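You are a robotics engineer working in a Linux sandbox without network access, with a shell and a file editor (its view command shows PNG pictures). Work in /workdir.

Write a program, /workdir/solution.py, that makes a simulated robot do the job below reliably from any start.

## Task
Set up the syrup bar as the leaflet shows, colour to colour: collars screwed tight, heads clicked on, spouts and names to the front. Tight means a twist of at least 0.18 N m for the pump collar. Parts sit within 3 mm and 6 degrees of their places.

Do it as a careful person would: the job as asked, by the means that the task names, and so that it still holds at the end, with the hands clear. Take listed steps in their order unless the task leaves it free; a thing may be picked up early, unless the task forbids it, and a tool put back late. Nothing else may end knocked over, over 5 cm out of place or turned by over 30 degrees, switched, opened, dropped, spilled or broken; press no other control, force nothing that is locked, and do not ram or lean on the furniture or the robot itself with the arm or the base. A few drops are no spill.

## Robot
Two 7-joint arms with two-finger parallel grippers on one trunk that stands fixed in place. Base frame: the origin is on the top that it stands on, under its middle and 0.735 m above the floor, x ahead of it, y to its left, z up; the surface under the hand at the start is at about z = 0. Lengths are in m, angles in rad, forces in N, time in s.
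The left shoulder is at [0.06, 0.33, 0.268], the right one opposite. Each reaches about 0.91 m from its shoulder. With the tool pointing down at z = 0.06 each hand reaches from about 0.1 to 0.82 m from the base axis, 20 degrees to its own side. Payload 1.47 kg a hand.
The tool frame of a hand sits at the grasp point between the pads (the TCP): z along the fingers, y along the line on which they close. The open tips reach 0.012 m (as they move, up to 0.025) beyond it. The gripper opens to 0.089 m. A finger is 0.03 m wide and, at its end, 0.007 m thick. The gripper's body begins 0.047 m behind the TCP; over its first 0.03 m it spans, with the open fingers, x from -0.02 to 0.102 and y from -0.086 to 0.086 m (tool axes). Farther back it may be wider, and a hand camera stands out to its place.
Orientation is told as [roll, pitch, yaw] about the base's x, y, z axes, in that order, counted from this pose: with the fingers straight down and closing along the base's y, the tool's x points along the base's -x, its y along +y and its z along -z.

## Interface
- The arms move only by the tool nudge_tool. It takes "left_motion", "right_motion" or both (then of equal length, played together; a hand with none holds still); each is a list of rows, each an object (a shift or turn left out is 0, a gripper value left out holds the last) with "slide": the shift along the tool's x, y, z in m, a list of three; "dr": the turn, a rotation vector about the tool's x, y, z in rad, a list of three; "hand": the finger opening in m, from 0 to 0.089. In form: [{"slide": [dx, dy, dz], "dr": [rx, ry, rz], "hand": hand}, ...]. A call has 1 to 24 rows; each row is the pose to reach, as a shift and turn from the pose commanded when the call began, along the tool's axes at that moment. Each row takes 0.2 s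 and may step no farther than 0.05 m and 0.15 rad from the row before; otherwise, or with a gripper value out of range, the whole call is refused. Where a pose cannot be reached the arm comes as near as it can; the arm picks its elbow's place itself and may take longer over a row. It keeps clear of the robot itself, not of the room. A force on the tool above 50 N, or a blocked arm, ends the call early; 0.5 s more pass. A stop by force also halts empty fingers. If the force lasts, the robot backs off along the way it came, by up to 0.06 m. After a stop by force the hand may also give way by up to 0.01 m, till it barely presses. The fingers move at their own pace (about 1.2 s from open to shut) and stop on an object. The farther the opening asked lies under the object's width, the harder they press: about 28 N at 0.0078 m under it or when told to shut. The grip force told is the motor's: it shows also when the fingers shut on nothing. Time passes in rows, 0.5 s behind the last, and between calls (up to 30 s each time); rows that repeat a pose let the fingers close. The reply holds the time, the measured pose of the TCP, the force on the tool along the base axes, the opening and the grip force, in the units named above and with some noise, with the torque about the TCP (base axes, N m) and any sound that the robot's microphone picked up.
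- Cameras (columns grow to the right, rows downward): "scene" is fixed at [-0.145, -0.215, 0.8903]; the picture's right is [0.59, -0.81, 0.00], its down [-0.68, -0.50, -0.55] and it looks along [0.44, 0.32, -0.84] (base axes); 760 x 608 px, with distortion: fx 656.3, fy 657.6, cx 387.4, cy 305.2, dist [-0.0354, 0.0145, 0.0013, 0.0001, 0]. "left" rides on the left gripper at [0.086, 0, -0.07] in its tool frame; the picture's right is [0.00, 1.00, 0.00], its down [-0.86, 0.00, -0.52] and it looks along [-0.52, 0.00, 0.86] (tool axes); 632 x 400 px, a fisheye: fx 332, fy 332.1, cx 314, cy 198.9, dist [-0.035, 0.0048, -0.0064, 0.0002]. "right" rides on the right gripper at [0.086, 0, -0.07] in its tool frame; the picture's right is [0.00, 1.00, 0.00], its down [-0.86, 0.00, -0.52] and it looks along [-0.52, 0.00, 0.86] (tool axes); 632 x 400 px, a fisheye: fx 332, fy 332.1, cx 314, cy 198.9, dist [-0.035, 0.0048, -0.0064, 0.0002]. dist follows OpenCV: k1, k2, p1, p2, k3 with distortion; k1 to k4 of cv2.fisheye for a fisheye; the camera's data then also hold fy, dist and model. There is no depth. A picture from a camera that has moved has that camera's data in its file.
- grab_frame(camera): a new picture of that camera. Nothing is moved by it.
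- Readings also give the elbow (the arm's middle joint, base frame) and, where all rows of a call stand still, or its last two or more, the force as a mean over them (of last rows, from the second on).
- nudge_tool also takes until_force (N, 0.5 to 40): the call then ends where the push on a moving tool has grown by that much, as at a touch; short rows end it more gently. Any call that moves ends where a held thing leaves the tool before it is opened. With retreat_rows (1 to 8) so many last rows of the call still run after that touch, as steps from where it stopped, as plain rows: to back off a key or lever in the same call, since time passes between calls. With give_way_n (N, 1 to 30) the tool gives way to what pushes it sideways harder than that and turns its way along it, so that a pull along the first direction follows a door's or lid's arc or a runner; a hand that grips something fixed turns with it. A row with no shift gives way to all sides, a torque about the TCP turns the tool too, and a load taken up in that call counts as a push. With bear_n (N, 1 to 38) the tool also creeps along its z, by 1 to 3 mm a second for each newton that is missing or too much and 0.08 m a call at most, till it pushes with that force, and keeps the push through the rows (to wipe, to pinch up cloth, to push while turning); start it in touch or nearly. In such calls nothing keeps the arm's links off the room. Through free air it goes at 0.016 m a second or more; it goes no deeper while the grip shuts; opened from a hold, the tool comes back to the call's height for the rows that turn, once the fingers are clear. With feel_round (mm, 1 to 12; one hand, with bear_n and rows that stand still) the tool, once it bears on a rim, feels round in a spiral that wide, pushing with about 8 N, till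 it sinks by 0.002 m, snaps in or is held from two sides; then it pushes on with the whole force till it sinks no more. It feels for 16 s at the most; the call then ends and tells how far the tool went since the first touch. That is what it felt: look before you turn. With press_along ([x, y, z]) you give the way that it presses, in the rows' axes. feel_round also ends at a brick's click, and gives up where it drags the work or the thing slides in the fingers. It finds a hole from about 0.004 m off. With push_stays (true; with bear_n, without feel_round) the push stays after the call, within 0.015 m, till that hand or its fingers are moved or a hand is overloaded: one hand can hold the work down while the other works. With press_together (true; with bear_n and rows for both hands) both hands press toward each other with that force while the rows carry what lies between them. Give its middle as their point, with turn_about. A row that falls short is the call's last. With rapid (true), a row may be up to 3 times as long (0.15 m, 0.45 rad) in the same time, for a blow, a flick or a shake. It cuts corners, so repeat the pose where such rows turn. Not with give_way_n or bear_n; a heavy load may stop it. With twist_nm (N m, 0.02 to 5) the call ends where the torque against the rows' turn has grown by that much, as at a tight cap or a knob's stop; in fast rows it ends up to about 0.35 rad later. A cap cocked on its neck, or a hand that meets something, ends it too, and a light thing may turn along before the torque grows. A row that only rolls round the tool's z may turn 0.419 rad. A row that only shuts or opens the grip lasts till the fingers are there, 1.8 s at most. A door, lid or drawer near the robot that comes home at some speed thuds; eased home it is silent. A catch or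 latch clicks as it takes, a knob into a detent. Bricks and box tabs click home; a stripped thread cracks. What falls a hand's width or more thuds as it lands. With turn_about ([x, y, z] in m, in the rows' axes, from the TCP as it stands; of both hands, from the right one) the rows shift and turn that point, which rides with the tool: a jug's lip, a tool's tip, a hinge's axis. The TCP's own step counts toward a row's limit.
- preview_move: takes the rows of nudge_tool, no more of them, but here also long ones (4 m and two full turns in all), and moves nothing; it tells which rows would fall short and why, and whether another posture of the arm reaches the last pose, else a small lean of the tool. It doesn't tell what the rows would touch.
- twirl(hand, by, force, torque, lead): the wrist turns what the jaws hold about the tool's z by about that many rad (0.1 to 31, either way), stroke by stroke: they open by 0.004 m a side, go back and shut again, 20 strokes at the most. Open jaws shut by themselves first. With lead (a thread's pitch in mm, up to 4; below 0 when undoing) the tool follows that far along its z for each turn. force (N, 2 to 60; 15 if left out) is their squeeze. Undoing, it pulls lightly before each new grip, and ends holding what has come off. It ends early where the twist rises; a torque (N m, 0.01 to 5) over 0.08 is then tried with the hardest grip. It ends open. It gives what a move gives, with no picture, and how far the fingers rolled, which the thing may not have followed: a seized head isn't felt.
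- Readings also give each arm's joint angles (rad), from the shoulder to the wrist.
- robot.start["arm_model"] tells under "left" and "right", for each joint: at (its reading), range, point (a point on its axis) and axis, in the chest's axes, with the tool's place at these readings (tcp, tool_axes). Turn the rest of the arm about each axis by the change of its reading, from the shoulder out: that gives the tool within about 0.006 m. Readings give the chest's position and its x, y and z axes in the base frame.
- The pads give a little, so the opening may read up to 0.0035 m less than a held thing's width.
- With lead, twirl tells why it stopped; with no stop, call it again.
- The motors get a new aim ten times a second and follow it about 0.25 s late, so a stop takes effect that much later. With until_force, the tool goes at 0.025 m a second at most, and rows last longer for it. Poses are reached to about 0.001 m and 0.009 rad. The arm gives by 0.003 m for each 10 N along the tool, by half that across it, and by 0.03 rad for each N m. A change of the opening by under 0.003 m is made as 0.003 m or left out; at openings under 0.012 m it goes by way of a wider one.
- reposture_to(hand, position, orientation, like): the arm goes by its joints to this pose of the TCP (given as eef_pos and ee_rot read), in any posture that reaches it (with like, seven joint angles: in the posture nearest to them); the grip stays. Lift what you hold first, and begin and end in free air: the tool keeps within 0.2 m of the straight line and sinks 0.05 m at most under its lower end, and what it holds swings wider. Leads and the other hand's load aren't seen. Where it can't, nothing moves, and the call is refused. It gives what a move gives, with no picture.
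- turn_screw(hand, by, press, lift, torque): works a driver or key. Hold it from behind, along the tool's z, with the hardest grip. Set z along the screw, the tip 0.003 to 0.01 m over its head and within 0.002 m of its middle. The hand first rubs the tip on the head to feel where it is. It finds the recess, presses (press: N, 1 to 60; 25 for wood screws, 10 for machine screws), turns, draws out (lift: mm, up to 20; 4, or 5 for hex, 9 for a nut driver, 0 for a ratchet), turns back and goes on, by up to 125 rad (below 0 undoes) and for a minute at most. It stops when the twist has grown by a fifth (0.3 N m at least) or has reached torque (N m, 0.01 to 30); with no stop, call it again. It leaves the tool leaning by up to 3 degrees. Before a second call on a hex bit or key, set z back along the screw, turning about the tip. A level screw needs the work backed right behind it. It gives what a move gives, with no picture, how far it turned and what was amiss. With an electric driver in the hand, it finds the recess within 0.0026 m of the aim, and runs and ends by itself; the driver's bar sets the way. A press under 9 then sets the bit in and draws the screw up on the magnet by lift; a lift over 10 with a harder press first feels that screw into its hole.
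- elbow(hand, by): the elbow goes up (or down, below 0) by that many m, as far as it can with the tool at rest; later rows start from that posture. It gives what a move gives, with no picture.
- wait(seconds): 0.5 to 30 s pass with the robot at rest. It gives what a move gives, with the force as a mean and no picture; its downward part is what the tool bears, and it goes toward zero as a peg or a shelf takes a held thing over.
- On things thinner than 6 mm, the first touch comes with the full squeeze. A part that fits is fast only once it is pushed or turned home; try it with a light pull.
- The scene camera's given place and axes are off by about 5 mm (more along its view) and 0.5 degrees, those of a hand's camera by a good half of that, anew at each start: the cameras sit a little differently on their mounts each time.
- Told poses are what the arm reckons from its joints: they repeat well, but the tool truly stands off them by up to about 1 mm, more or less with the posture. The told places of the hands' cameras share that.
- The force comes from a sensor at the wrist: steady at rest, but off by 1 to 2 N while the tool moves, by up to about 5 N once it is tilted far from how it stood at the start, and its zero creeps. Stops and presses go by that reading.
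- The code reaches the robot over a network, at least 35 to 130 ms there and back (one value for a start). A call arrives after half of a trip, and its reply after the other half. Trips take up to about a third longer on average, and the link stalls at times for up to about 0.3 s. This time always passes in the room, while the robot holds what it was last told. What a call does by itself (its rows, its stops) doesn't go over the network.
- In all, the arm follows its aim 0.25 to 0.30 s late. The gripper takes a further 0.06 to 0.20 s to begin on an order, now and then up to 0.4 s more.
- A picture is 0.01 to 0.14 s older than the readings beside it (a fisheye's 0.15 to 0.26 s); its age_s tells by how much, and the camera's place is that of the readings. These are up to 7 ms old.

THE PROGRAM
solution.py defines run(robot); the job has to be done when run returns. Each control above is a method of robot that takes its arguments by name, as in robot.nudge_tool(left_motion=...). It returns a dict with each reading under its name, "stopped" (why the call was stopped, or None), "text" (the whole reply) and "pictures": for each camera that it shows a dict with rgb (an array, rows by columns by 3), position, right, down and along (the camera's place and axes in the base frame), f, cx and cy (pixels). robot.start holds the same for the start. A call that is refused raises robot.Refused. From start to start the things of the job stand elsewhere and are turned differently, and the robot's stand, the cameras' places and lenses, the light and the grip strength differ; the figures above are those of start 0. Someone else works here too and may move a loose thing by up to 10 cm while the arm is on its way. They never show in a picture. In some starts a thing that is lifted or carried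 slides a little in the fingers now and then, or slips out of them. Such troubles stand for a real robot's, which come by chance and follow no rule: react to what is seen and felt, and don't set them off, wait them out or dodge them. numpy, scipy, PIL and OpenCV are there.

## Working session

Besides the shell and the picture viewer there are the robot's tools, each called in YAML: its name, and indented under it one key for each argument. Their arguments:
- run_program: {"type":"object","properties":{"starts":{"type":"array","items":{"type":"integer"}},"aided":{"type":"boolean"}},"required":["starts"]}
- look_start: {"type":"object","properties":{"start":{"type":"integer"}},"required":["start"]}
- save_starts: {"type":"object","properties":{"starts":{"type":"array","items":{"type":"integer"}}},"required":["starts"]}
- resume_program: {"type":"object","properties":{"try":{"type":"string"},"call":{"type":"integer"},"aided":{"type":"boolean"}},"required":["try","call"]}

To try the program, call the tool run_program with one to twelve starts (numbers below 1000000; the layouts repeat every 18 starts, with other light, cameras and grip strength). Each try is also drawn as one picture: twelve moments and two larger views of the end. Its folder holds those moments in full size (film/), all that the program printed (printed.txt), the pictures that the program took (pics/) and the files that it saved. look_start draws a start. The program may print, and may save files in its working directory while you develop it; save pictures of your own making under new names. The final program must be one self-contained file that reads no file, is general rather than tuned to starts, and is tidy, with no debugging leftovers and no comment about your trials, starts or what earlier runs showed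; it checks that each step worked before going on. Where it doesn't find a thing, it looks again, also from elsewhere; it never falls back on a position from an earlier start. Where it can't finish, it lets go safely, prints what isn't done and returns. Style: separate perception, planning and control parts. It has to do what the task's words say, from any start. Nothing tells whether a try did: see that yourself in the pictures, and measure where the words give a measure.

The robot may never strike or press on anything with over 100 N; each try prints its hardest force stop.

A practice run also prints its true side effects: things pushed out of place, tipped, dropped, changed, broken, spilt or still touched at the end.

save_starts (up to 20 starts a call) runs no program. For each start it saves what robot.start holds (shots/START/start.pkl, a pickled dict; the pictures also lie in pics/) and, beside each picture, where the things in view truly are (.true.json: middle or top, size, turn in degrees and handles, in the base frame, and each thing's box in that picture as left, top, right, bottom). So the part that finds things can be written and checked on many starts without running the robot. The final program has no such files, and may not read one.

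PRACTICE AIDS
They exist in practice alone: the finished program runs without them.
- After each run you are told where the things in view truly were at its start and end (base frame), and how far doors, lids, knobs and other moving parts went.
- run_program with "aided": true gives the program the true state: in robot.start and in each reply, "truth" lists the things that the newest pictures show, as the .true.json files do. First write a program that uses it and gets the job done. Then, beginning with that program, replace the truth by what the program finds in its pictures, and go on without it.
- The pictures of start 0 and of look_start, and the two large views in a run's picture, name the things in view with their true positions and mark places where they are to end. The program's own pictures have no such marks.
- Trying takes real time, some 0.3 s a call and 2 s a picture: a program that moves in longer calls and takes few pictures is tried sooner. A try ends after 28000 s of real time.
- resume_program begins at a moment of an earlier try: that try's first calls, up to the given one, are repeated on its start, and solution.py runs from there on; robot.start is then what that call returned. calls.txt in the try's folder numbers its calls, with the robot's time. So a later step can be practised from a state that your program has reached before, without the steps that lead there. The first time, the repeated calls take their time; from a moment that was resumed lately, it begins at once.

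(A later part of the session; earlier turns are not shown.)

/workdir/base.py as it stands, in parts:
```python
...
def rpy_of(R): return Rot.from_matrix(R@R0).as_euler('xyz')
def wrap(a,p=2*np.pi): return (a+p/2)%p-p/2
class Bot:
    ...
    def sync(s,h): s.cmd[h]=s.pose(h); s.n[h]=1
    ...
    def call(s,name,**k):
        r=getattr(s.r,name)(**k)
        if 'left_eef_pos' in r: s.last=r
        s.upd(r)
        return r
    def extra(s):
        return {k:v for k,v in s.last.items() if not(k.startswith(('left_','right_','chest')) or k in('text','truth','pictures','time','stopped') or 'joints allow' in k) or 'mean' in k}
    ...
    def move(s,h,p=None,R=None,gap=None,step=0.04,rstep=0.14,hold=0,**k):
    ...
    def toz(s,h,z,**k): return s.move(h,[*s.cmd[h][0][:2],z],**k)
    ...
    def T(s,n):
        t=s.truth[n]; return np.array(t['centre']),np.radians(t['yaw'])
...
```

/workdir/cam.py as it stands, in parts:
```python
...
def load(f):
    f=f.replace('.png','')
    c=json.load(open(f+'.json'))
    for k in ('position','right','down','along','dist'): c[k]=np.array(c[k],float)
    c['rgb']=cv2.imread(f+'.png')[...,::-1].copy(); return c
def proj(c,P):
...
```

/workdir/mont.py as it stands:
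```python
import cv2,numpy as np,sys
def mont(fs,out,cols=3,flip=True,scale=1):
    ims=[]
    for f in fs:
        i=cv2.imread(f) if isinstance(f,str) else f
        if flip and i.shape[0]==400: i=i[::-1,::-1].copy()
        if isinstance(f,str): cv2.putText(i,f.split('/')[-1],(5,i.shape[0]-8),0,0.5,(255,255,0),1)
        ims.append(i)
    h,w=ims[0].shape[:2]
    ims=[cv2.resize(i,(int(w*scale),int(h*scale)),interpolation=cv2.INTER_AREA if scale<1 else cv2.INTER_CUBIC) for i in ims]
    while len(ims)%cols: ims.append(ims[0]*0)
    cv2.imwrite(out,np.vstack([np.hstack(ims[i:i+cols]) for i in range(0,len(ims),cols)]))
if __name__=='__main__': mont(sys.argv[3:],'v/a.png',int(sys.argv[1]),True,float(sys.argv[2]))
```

View /workdir/v/a.png

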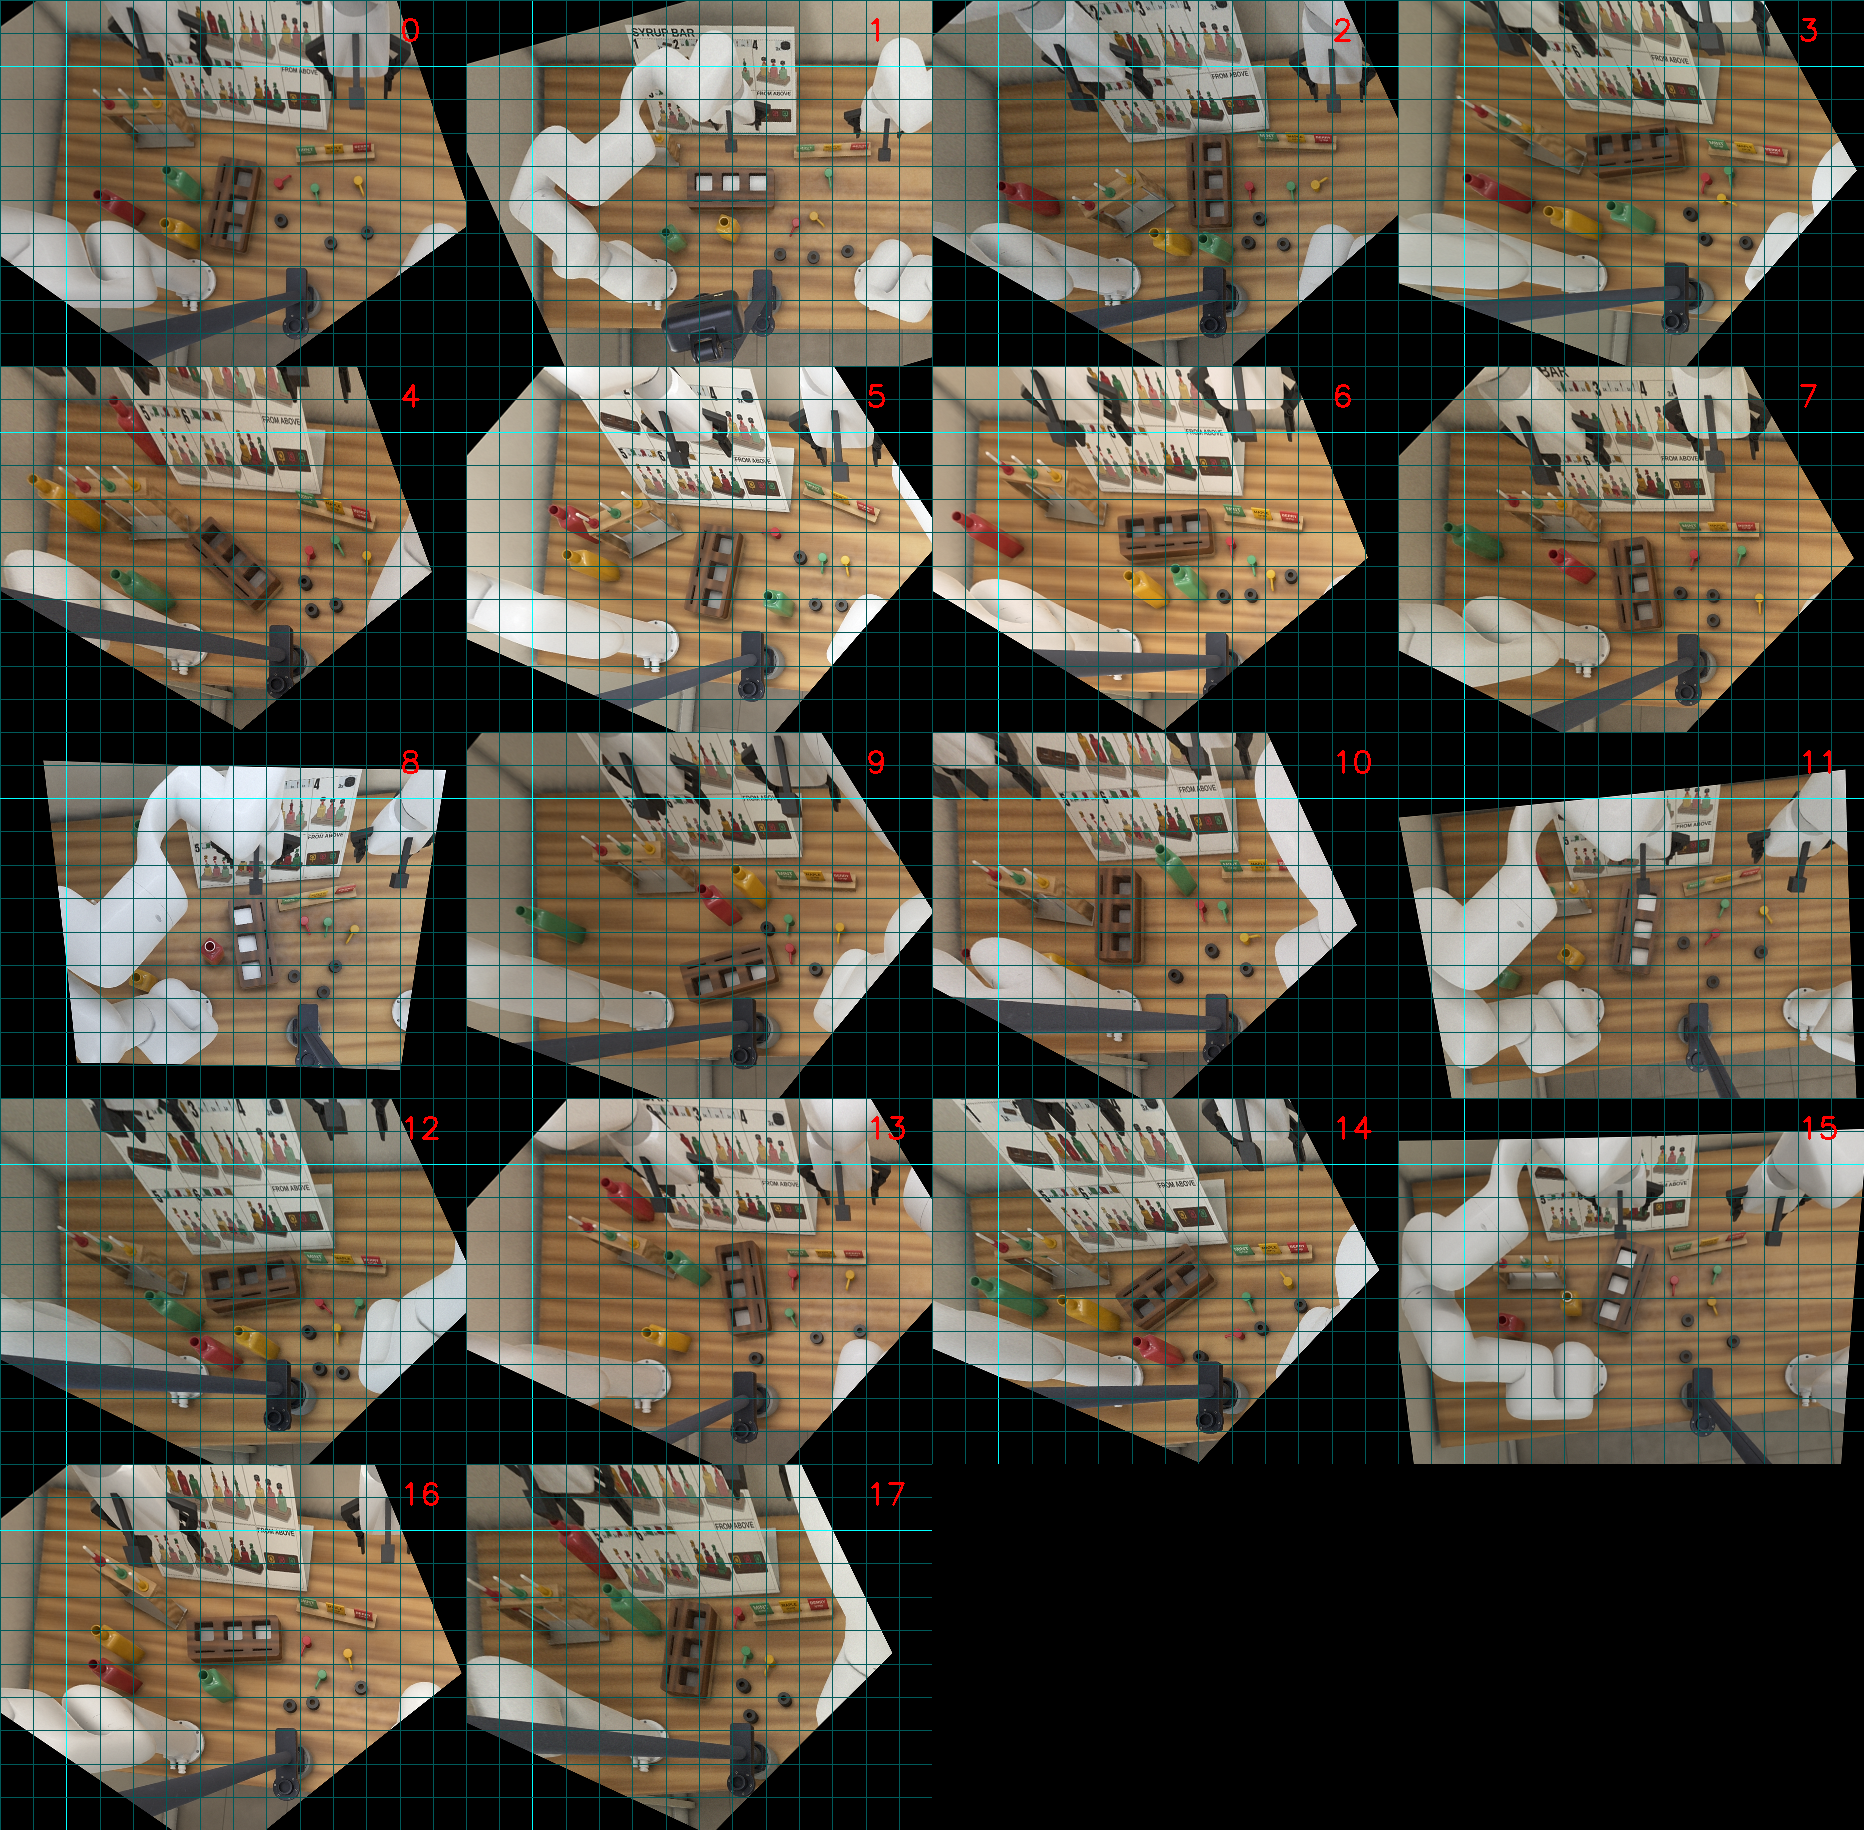

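```bash
cd /workdir; cat > k0.py <<'E'
import pickle,numpy as np
from scipy.spatial.transform import Rotation as Rot
np.set_printoptions(precision=4,suppress=True,linewidth=150)
for s in (0,5):
  d=pickle.load(open(f'shots/{s}/start.pkl','rb'))
  for h in ('left','right'):
    m=d['arm_model'][h]; P=np.array(m['point']);A=np.array(m['axis']);q=-np.array(m['at'])
    R=np.eye(3);t=np.zeros(3); print(h)
    for i in range(7):
        print(i+1,R@P[i]+t,R@A[i])
        r=Rot.from_rotvec(A[i]*q[i]).as_matrix(); t=t+R@(P[i]-r@P[i]); R=R@r
    print('tcp',R@m['tcp']+t, (R@np.array(m['tool_axes']).T).T.round(3).tolist())
E
python3 k0.py
```

```text
left
1 [0.06 0.33 0.  ] [ 0.  0. -1.]
2 [0.06 0.33 0.  ] [0. 1. 0.]
3 [0.06  0.33  0.293] [ 0.0001 -0.     -1.    ]
4 [0.1126 0.33   0.2931] [ 0.  1. -0.]
5 [0.0351 0.3301 0.6355] [ 0.  0. -1.]
6 [0.0351 0.3301 0.6355] [0. 1. 0.]
7 [-0.0409  0.33    0.7324] [-0.  0. -1.]
tcp [-0.0409  0.3301  0.8822] [[-1.0, 0.0, 0.0], [-0.0, -1.0, -0.0], [0.0, -0.0, 1.0]]
right
1 [ 0.06 -0.33  0.  ] [0. 0. 1.]
2 [ 0.06 -0.33  0.  ] [-0.0001  1.      0.    ]
3 [ 0.06   -0.33    0.2931] [-0.0001  0.0001  1.    ]
4 [ 0.1125 -0.33    0.293 ] [-0.0001  1.     -0.    ]
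5 [ 0.0349 -0.33    0.6355] [0. 0. 1.]
6 [ 0.0349 -0.33    0.6355] [-0.0001  1.     -0.    ]
7 [-0.0411 -0.33    0.7325] [0.0002 0.     1.    ]
tcp [-0.0411 -0.33    0.8823] [[-1.0, -0.0, 0.0], [0.0, -1.0, 0.0], [0.0, 0.0, 1.0]]
left
1 [0.06 0.33 0.  ] [ 0.  0. -1.]
2 [0.06 0.33 0.  ] [0. 1. 0.]
3 [0.06  0.33  0.293] [ 0.  0. -1.]
4 [0.1125 0.33   0.293 ] [ 0.  1. -0.]
5 [0.0349 0.33   0.6354] [ 0.0001 -0.     -1.    ]
6 [0.0349 0.33   0.6354] [-0.0001  1.     -0.    ]
7 [-0.0411  0.33    0.7324] [ 0.0002  0.     -1.    ]
tcp [-0.0411  0.33    0.8822] [[-1.0, -0.0, -0.0], [0.0, -1.0, -0.0], [-0.0, -0.0, 1.0]]
right
1 [ 0.06 -0.33  0.  ] [0. 0. 1.]
2 [ 0.06 -0.33  0.  ] [-0.0001  1.      0.    ]
3 [ 0.06   -0.3299  0.293 ] [0.0001 0.     1.    ]
4 [ 0.1126 -0.33    0.293 ] [0. 1. 0.]
5 [ 0.0351 -0.33    0.6356] [0.0001 0.     1.    ]
6 [ 0.0351 -0.33    0.6356] [0.0001 1.     0.    ]
7 [-0.0409 -0.33    0.7326] [0.0001 0.     1.    ]
tcp [-0.0409 -0.3299  0.8824] [[-1.0, 0.0, 0.0], [-0.0, -1.0, 0.0], [0.0, 0.0, 1.0]]
```

```bash
cd /workdir; cat > kin.py <<'E'
import numpy as np
def rz(a):
    a=np.asarray(a,float); c,s,o=np.cos(a),np.sin(a),np.zeros_like(a)
    return np.stack([c,-s,o,s,c,o,o,o,o+1],-1).reshape(a.shape+(3,3))
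def ry(a):
    a=np.asarray(a,float); c,s,o=np.cos(a),np.sin(a),np.zeros_like(a)
    return np.stack([c,o,s,o,o+1,o,-s,o,c],-1).reshape(a.shape+(3,3))
STEP=np.array([[0,0,0],[0,0,0],[0,0,.293],[.0525,0,0],[-.0775,0,.3425],[0,0,0],[-.076,0,.097],[0,0,.1498]])
SH={'left':np.array([.06,.33,.268]),'right':np.array([.06,-.33,.268])}
SG={'left':-1,'right':1}
FLIP=np.diag([-1.,-1,1])
def frames(h,q):
    q=np.asarray(q,float); R=np.broadcast_to(np.eye(3),q.shape[:-1]+(3,3)); p=np.broadcast_to(SH[h],q.shape[:-1]+(3,)); out=[(p,R)]
    for i in range(7):
        p=p+R@STEP[i]; R=R@(ry(q[...,i]) if i%2 else rz(SG[h]*q[...,i])); out.append((p,R))
    out.append((p+R@STEP[7],R@FLIP)); return out
def planar(h,p,yaw):
    d=np.array(p)-SH[h]; az=np.arctan2(d[1],d[0]); r=np.hypot(d[0],d[1])-.076; z=d[2]+.1498+.097
    a,b=np.hypot(.293,.0525),np.hypot(.3425,.0775); D=np.hypot(r,z); al,be=np.arctan2(.0525,.293),np.arctan2(-.0775,.3425)
    u=np.arctan2(r,z)-np.arccos((a*a+D*D-b*b)/(2*a*D)); f=np.arctan2(r,z)+np.arccos((b*b+D*D-a*a)/(2*b*D))
    q2=u-al; q4=f-be-q2; q6=np.pi-q2-q4; q7=(az+np.pi-yaw+np.pi)%(2*np.pi)-np.pi
    return np.array([SG[h]*az,q2,0,q4,0,q6,SG[h]*q7])
E
python3 -c "
from kin import *
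from base import *
import pickle
d=pickle.load(open('shots/0/start.pkl','rb'))
for h in SH:
    p,R=frames(h,d[h+'_joint angles'])[-1]; print(p,rpy_of(R),d[h+'_eef_pos'])
    q=planar(h,[.3,.1,.2],1.);p,R=frames(h,q)[-1]; print(q,p,rpy_of(R))
"
cat > t5.py <<'E'
def run(robot):
    b=Bot(robot); log=[]
    def rep(h,p,yaw):
        q=planar(h,p,yaw); t=b.last['time']
        try: b.call('reposture_to',hand=h,position=list(p),orientation=[0,0,float(wrap(yaw))],like=q.tolist())
        except robot.Refused as e: print('REFUSED',p,yaw,e); return
        b.sync(h); print('rep',h,p,yaw,'dt %.1f'%(b.last['time']-t),b.last[h+'_eef_pos'],b.last[h+'_ee_rot'],'dq',np.round(b.last[h+'_joint angles']-q,2),b.last['stopped'],b.extra())
    def pic(c):
        p=b.pic(c); log.append((p,b.last['left_joint angles'],b.last['right_joint angles']))
    def vert(h,z):
        b.toz(h,z); print('  z',z,b.last[h+'_joint angles'])
    rep('right',[.3,-.4,.33],2.); pic('scene')
    rep('left',[.35,.33,.35],-2.); pic('scene'); vert('left',.25); vert('left',.4)
    rep('left',[.35,.1,.35],1.); pic('scene'); vert('left',.1); vert('left',.35)
    rep('left',[.4,-.1,.35],-.6); pic('scene');vert('left',.1); pic('scene'); vert('left',.35)
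    rep('left',[.4,-.1,.35],-1.2); vert('left',.1); vert('left',.35)
    rep('left',[.3,.55,.35],3.); pic('scene')
    rep('right',[.35,0,.35],-1.6);pic('scene')
    rep('right',[.45,.2,.35],3.);pic('scene')
    rep('right',[.4,-.33,.35],-1.57);pic('scene')
    rep('left',[.4,.33,.35],1.57);pic('scene')
    b.move('right',[.4,-.33,.35],[-0.0,1.0,-1.57+3.14*0]) if 0 else None
    for r in (.24,.2,.18,.16,.14,.12):
        rep('left',[.06+r,.33,.3],2.9); 
        x=robot.preview_move(left_motion=[dict(slide=[0,0,.02*i]) for i in range(1,12)]); print('   ',x['text'])
    pic('scene')
    pickle.dump(log,open('log.pkl','wb'))
E
cat base.py kin.py t5.py > solution.py
```

```text
[0.42596625 0.18090773 0.29771059] [0.00030267 0.00103887 0.00088222] [0.4261, 0.1809, 0.2978]
[ 0.76412478 -0.44080128  0.          2.54852034  0.          1.03387359
 -1.37746788] [0.3 0.1 0.2] [1.11022302e-16 0.00000000e+00 1.00000000e+00]
[ 0.35000229 -0.17524101  0.33083357] [-0.00188439  0.00015601  0.00171303] [0.3503, -0.1753, 0.3314]
[ 1.06172544  0.1020888   0.          2.00183587  0.          1.03766798
 -3.07986722] [0.3 0.1 0.2] [0. 0. 1.]
```

run_program:
  starts: [1]

```text
start 1: the program ran to its end; ended at 58 s after 41 calls; force stops 0; side effects: none; picture: runs/006_start1/film.png
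truly, at the start (base frame, m): syrup caddy middle [0.326, 0.101, 0.02], turned -90.0 degrees; yellow syrup bottle middle [0.203, 0.105, 0.061], turned 69.0 degrees; yellow syrup pump middle [0.436, 0.286, 0.088], turned -93.0 degrees; yellow name card middle [0.448, -0.2, 0.028], turned -88.0 degrees; red syrup bottle middle [0.303, 0.54, 0.061], turned -64.0 degrees; red syrup pump middle [0.442, 0.409, 0.088], turned -93.0 degrees; red name card middle [0.451, -0.28, 0.028], turned -88.0 degrees; green syrup bottle middle [0.174, 0.267, 0.061], turned -148.0 degrees; green syrup pump middle [0.439, 0.347, 0.088], turned -93.0 degrees; green name card middle [0.445, -0.12, 0.028], turned -88.0 degrees; pump collar middle [0.136, -0.044, 0.009], turned 57.0 degrees; yellow pump head middle [0.238, -0.156, 0.012], turned -43.0 degrees; pump collar middle [0.127, -0.144, 0.009], turned -92.0 degrees; red pump head middle [0.215, -0.086, 0.012], turned -115.0 degrees; pump collar middle [0.145, -0.246, 0.009], turned -105.0 degrees; green pump head middle [0.362, -0.191, 0.012], turned -81.0 degrees
truly, at the end (base frame, m): syrup caddy middle [0.326, 0.101, 0.02], turned -90.0 degrees; yellow syrup bottle middle [0.203, 0.105, 0.061], turned 69.0 degrees; yellow syrup pump middle [0.436, 0.286, 0.088], turned -93.0 degrees; yellow name card middle [0.448, -0.2, 0.028], turned -88.0 degrees; red syrup bottle middle [0.303, 0.54, 0.061], turned -64.0 degrees; red syrup pump middle [0.442, 0.409, 0.088], turned -93.0 degrees; red name card middle [0.451, -0.28, 0.028], turned -88.0 degrees; green syrup bottle middle [0.174, 0.267, 0.061], turned -148.0 degrees; green syrup pump middle [0.439, 0.347, 0.088], turned -93.0 degrees; green name card middle [0.445, -0.12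, 0.028], turned -88.0 degrees; pump collar middle [0.136, -0.044, 0.009], turned 57.0 degrees; yellow pump head middle [0.238, -0.156, 0.012], turned -43.0 degrees; pump collar middle [0.127, -0.144, 0.009], turned -92.0 degrees; red pump head middle [0.215, -0.086, 0.012], turned -115.0 degrees; pump collar middle [0.145, -0.246, 0.009], turned -105.0 degrees; green pump head middle [0.362, -0.191, 0.012], turned -81.0 degrees
  -0.03  0.    0.01] None {}
  z 0.1 [0.84, 0.41, 0.068, 1.885, -0.035, 0.848, -2.819]
  z 0.35 [0.871, 0.262, 0.037, 1.361, -0.009, 1.518, -2.836]
rep left [0.4, -0.1, 0.35] -1.2 dt 7.2 [0.3998, -0.1001, 0.3498] [0.002, -0.001, -1.199] dq [ 0.03 -0.   -0.04  0.    0.01 -0.   -0.  ] None {}
  z 0.1 [0.923, 0.405, -0.023, 1.892, 0.012, 0.843, 2.833]
  z 0.35 [0.916, 0.255, -0.017, 1.37, 0.003, 1.513, 2.84]
rep left [0.3, 0.55, 0.35] 3.0 dt 5.0 [0.2999, 0.5503, 0.3499] [-0.003, 0.001, 3.0] dq [-0.01 -0.    0.01  0.    0.   -0.   -0.  ] None {}
rep right [0.35, 0, 0.35] -1.6 dt 2.8 [0.35, 0.0003, 0.3499] [0.002, -0.004, -1.6] dq [-0.05  0.    0.05 -0.    0.    0.   -0.  ] None {}
solution.py:81: RuntimeWarning: invalid value encountered in arccos
  u=np.arctan2(r,z)-np.arccos((a*a+D*D-b*b)/(2*a*D)); f=np.arctan2(r,z)+np.arccos((b*b+D*D-a*a)/(2*b*D))
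REFUSED [0.45, 0.2, 0.35] 3.0 NaN is not a number from -17.4533 to 17.4533
rep right [0.4, -0.33, 0.35] -1.57 dt 2.8 [0.4009, -0.3296, 0.3501] [0.002, -0.002, -1.572] dq [ 0.02  0.   -0.01 -0.   -0.01 -0.    0.01] None {}
rep left [0.4, 0.33, 0.35] 1.57 dt 1.9 [0.4004, 0.3297, 0.3498] [0.002, 0.0, 1.573] dq [ 0.02  0.   -0.01 -0.   -0.    0.    0.01] None {}
rep left [0.3, 0.33, 0.3] 2.9 dt 2.4 [0.2997, 0.3299, 0.3003] [0.002, -0.002, 2.901] dq [ 0.  0. -0. -0. -0.  0.  0.] None {}
    every row is in reach
rep left [0.26, 0.33, 0.3] 2.9 dt 1.1 [0.2597, 0.3297, 0.3003] [0.0, 0.004, 2.899] dq [ 0. -0. -0.  0. -0.  0.  0.] None {}
    every row is in reach
rep left [0.24, 0.33, 0.3] 2.9 dt 0.9 [0.2397, 0.3297, 0.2993] [0.0, 0.002, 2.899] dq [ 0. -0. -0.  0. -0. -0.  0.] None {}
    every row is in reach
rep left [0.22, 0.33, 0.3] 2.9 dt 1.1 [0.22, 0.3304, 0.2998] [0.0, 0.002, 2.899] dq [ 0. -0. -0.  0. -0. -0.  0.] None {}
    every row is in reach
rep left [0.2, 0.33, 0.3] 2.9 dt 1.0 [0.2, 0.3301, 0.2999] [0.0, 0.002, 2.899] dq [ 0. -0. -0.  0. -0. -0.  0.] None {}
    left hand would fall short: row 11 (row 11: joint 2, 4 at its end (1 is at the shoulder); short by 0.019 m and 0.0 rad; another posture of the arm reaches the last pose)
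rep left [0.18, 0.33, 0.3] 2.9 dt 0.9 [0.1793, 0.3301, 0.3] [0.0, 0.002, 2.901] dq [ 0.   -0.01 -0.    0.   -0.    0.    0.01] None {}
    left hand would fall short: row 8, 9, 10, 11 (row 8: the arm would meet the robot's body; short by 0.005 m and 0.0 rad; no clear posture reaches the last pose from here; it does with the tool turned by [-0.14, 0.227, 0.0] rad about the base axes)
```

```bash
cd /workdir; cat runs/006*/printed.txt | cut -c1-330|head -22; ls runs/006*
```

```text
rep right [0.3, -0.4, 0.33] 2.0 dt 4.6 [0.3001, -0.3998, 0.3297] [0.002, 0.004, 1.997] dq [-0. -0.  0.  0.  0. -0.  0.] None {}
rep left [0.35, 0.33, 0.35] -2.0 dt 4.9 [0.3498, 0.3299, 0.35] [0.0, 0.0, -2.004] dq [-0.02 -0.    0.01  0.    0.01 -0.   -0.01] None {}
  z 0.25 [-0.026, -0.649, 0.023, 2.546, 0.014, 1.248, 1.124]
  z 0.4 [-0.04, -0.597, 0.024, 2.079, 0.014, 1.658, 1.121]
rep left [0.35, 0.1, 0.35] 1.0 dt 3.7 [0.3498, 0.1, 0.3504] [0.0, 0.001, 0.998] dq [ 0.02 -0.   -0.01  0.   -0.    0.    0.01] None {}
  z 0.1 [0.677, -0.112, -0.007, 2.576, 0.002, 0.679, -1.475]
  z 0.35 [0.667, -0.368, 0.005, 2.058, 0.002, 1.45, -1.471]
rep left [0.4, -0.1, 0.35] -0.6 dt 2.5 [0.4, -0.0999, 0.3498] [0.0, 0.002, -0.604] dq [-0.09  0.    0.11 -0.   -0.03  0.    0.01] None {}
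  z 0.1 [0.84, 0.41, 0.068, 1.885, -0.035, 0.848, -2.819]
  z 0.35 [0.871, 0.262, 0.037, 1.361, -0.009, 1.518, -2.836]
rep left [0.4, -0.1, 0.35] -1.2 dt 7.2 [0.3998, -0.1001, 0.3498] [0.002, -0.001, -1.199] dq [ 0.03 -0.   -0.04  0.    0.01 -0.   -0.  ] None {}
  z 0.1 [0.923, 0.405, -0.023, 1.892, 0.012, 0.843, 2.833]
  z 0.35 [0.916, 0.255, -0.017, 1.37, 0.003, 1.513, 2.84]
rep left [0.3, 0.55, 0.35] 3.0 dt 5.0 [0.2999, 0.5503, 0.3499] [-0.003, 0.001, 3.0] dq [-0.01 -0.    0.01  0.    0.   -0.   -0.  ] None {}
rep right [0.35, 0, 0.35] -1.6 dt 2.8 [0.35, 0.0003, 0.3499] [0.002, -0.004, -1.6] dq [-0.05  0.    0.05 -0.    0.    0.   -0.  ] None {}
solution.py:81: RuntimeWarning: invalid value encountered in arccos
  u=np.arctan2(r,z)-np.arccos((a*a+D*D-b*b)/(2*a*D)); f=np.arctan2(r,z)+np.arccos((b*b+D*D-a*a)/(2*b*D))
REFUSED [0.45, 0.2, 0.35] 3.0 NaN is not a number from -17.4533 to 17.4533
rep right [0.4, -0.33, 0.35] -1.57 dt 2.8 [0.4009, -0.3296, 0.3501] [0.002, -0.002, -1.572] dq [ 0.02  0.   -0.01 -0.   -0.01 -0.    0.01] None {}
rep left [0.4, 0.33, 0.35] 1.57 dt 1.9 [0.4004, 0.3297, 0.3498] [0.002, 0.0, 1.573] dq [ 0.02  0.   -0.01 -0.   -0.    0.    0.01] None {}
rep left [0.3, 0.33, 0.3] 2.9 dt 2.4 [0.2997, 0.3299, 0.3003] [0.002, -0.002, 2.901] dq [ 0.  0. -0. -0. -0.  0.  0.] None {}
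    every row is in reach
calls.txt
film
film.png
log.pkl
pics
printed.txt
solution.py
```

```bash
cd /workdir; cat > ov.py <<'E'
from kin import *
from cam import *
import pickle,sys
from mont import mont
exec(open('spheres.py').read())
def draw(c,ql,qr,gap=.089):
    im=c['rgb'][...,::-1].copy(); im=cv2.resize(im,None,fx=1.25,fy=1.25,interpolation=cv2.INTER_CUBIC)
    cols=[(0,0,255),(0,160,0),(255,0,0),(0,140,255),(255,0,255),(160,160,0),(0,0,120),(0,0,0),(255,255,0)]
    S=[]
    for h,q in (('left',ql),('right',qr)):
        F=frames(h,q)
        for l,x,y,z,r in BALLS: S.append((l,F[l][0]+F[l][1]@[x,y,z],r))
    S+=[(0,np.array(m[:3]),m[3]) for m in MAST]
    for l,P,r in S:
        v=P-c['position']; 
        if v@c['along']<.1: continue
        v/=np.linalg.norm(v); a=np.cross(v,[0,1,0]);a/=np.linalg.norm(a);b=np.cross(v,a);t=np.linspace(0,6.283,30)[:,None]
        uv=proj(c,P+r*(a*np.cos(t)+b*np.sin(t)))*1.25
        if np.abs(uv).max()<1500: cv2.polylines(im,[uv.astype(np.int32)],True,cols[l],1,cv2.LINE_AA)
    return im
def start(s):
    d=pickle.load(open(f'shots/{s}/start.pkl','rb')); return draw(d['pictures']['scene'],d['left_joint angles'],d['right_joint angles'])
if __name__=='__main__':
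    L=pickle.load(open('runs/006_start1/log.pkl','rb'))
    mont([draw(*L[i]) for i in (1,4,8)]+[start(15),start(0),start(13)],'v/a.png',2,False)
E
cat > spheres.py <<'E'
BALLS=[(0,0,0,-.24,.06),(0,0,0,-.19,.055),(0,0,0,-.14,.05),
(1,0,0,-.08,.05),(1,0,0,0,.05),(1,0,.03,0,.05),
(2,0,.08,0,.05),(2,0,.08,.06,.045),(2,0,.04,.12,.05),(2,0,0,.16,.05),
(3,0,0,.22,.048),(3,.0525,0,.0,.048),
(4,0,-.07,0,.048),(4,-.04,-.05,.06,.045),(4,-.0775,0,.12,.045),(4,-.0775,0,.17,.045),
(5,0,0,-.13,.04),(5,0,.04,-.08,.035),(5,0,.065,0,.04),
(6,0,0,0,.04),(6,-.076,0,0,.043),(6,-.076,0,.05,.043),
(8,0,0,-.14,.04),(8,0,0,-.09,.045),(8,.086,0,-.07,.02)]
BALLS=[(l,x,y,z-.293,r) if l==3 and z>.1 else (l,x,y,z,r) for l,x,y,z,r in BALLS]
MAST=[(0,0,z,.03) for z in np.arange(0,.8,.1)]
E
python3 ov.py
```

```text
(no output)
```

View /workdir/v/a.png

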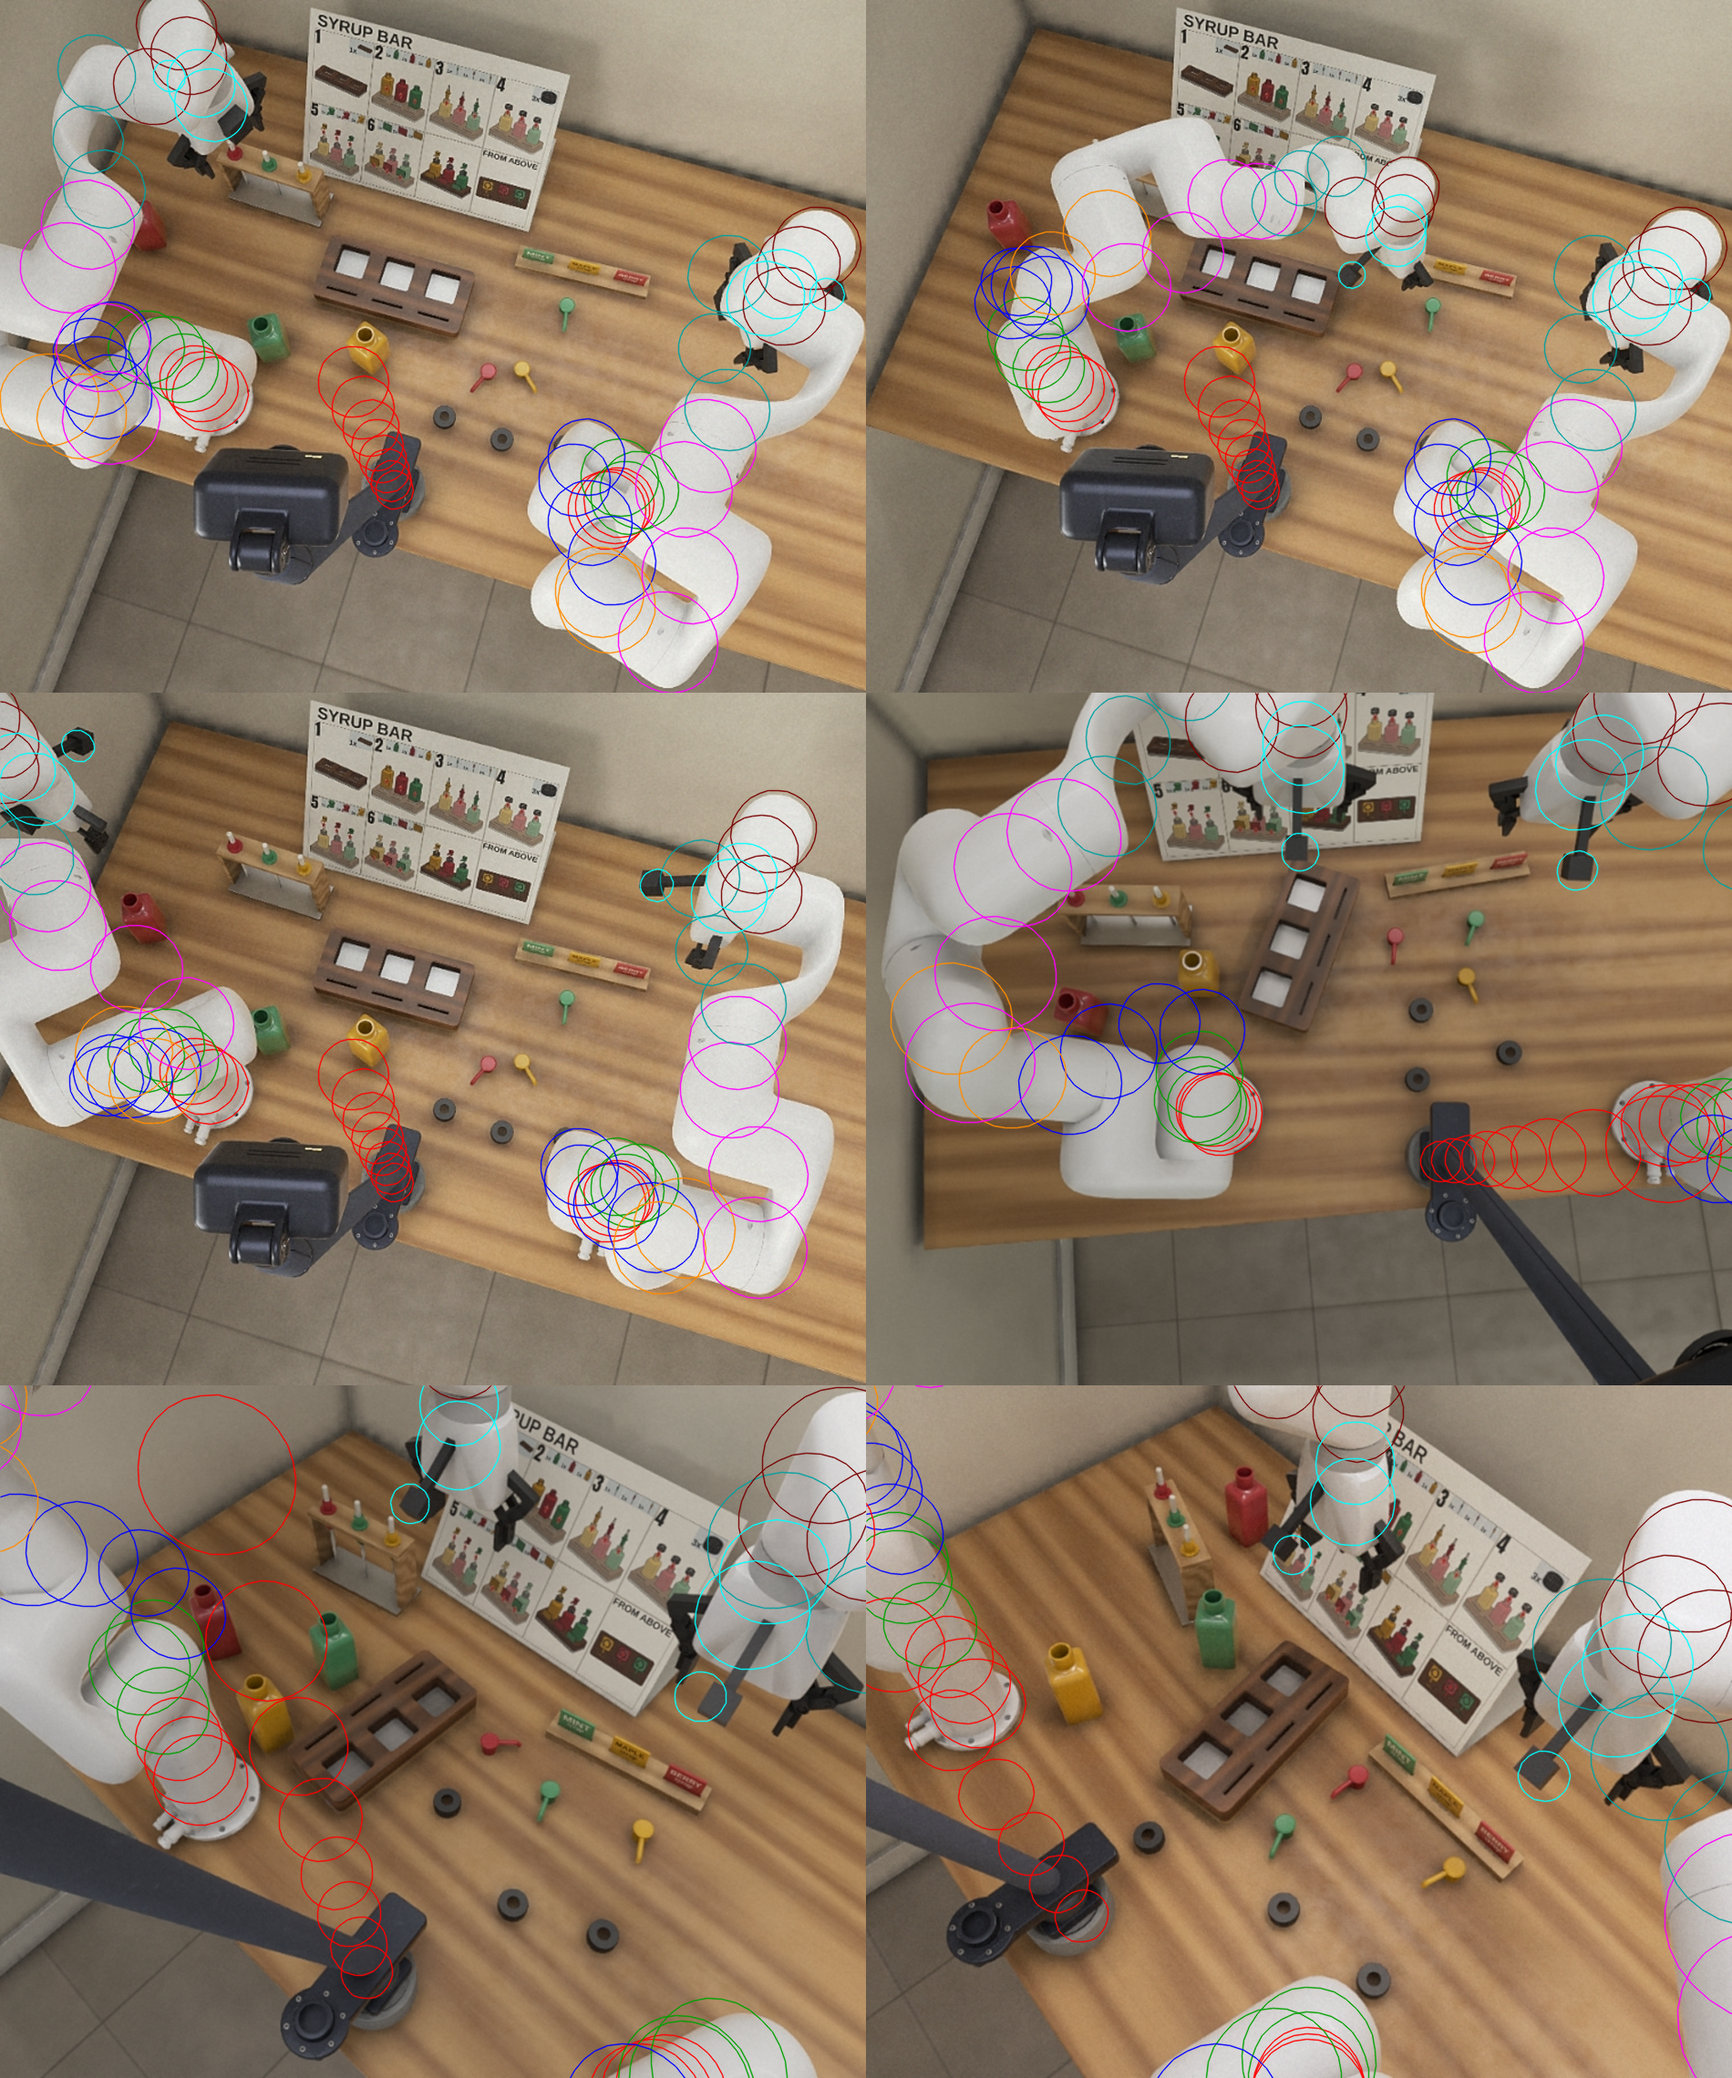

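```bash
cd /workdir; cat > spheres.py <<'E'
BALLS=[(0,0,0,-.245,.06),(0,0,0,-.19,.055),(0,0,0,-.14,.052),
(1,0,0,-.09,.05),(1,0,0,-.04,.05),(1,0,0,0,.052),(1,0,.035,0,.052),
(2,0,.08,0,.056),(2,0,.08,.06,.048),(2,0,.06,.115,.052),(2,0,0,.125,.052),(2,0,0,.17,.05),
(3,0,0,-.07,.05),(3,.005,0,-.02,.05),(3,.0525,.005,0,.05),(3,.0525,-.04,0,.048),
(4,0,-.085,0,.052),(4,-.03,-.085,.045,.045),(4,-.06,-.075,.085,.048),(4,-.0775,0,.10,.05),(4,-.0775,-.03,.09,.05),(4,-.0775,0,.16,.048),
(5,0,0,-.14,.046),(5,0,-.04,-.11,.03),(5,0,-.075,-.075,.028),(5,0,-.075,0,.04),(5,0,-.075,-.04,.03),
(6,0,-.025,0,.042),(6,0,.015,0,.046),(6,-.076,0,-.015,.046),(6,-.076,0,.035,.044),(6,-.076,0,.075,.042),
(8,0,0,-.14,.04),(8,0,.018,-.095,.04),(8,0,-.018,-.095,.04),(8,.086,0,-.07,.022),(8,.055,0,-.095,.015)]
MAST=[(0,0,.025,.05),(.04,0,.075,.035),(-.05,0,.075,.035)]+[(-.22*t,0,.09+.6*t,.025) for t in np.arange(0,1.01,.2)]+[(-.13,y,.75,.045) for y in (-.035,.035)]
E
sed -i 's/F\[l\]\[1\]@\[x,y,z\]/F[l][1]@[x,y*SG[h],z]/' ov.py; python3 ov.py
```

```text
(no output)
```

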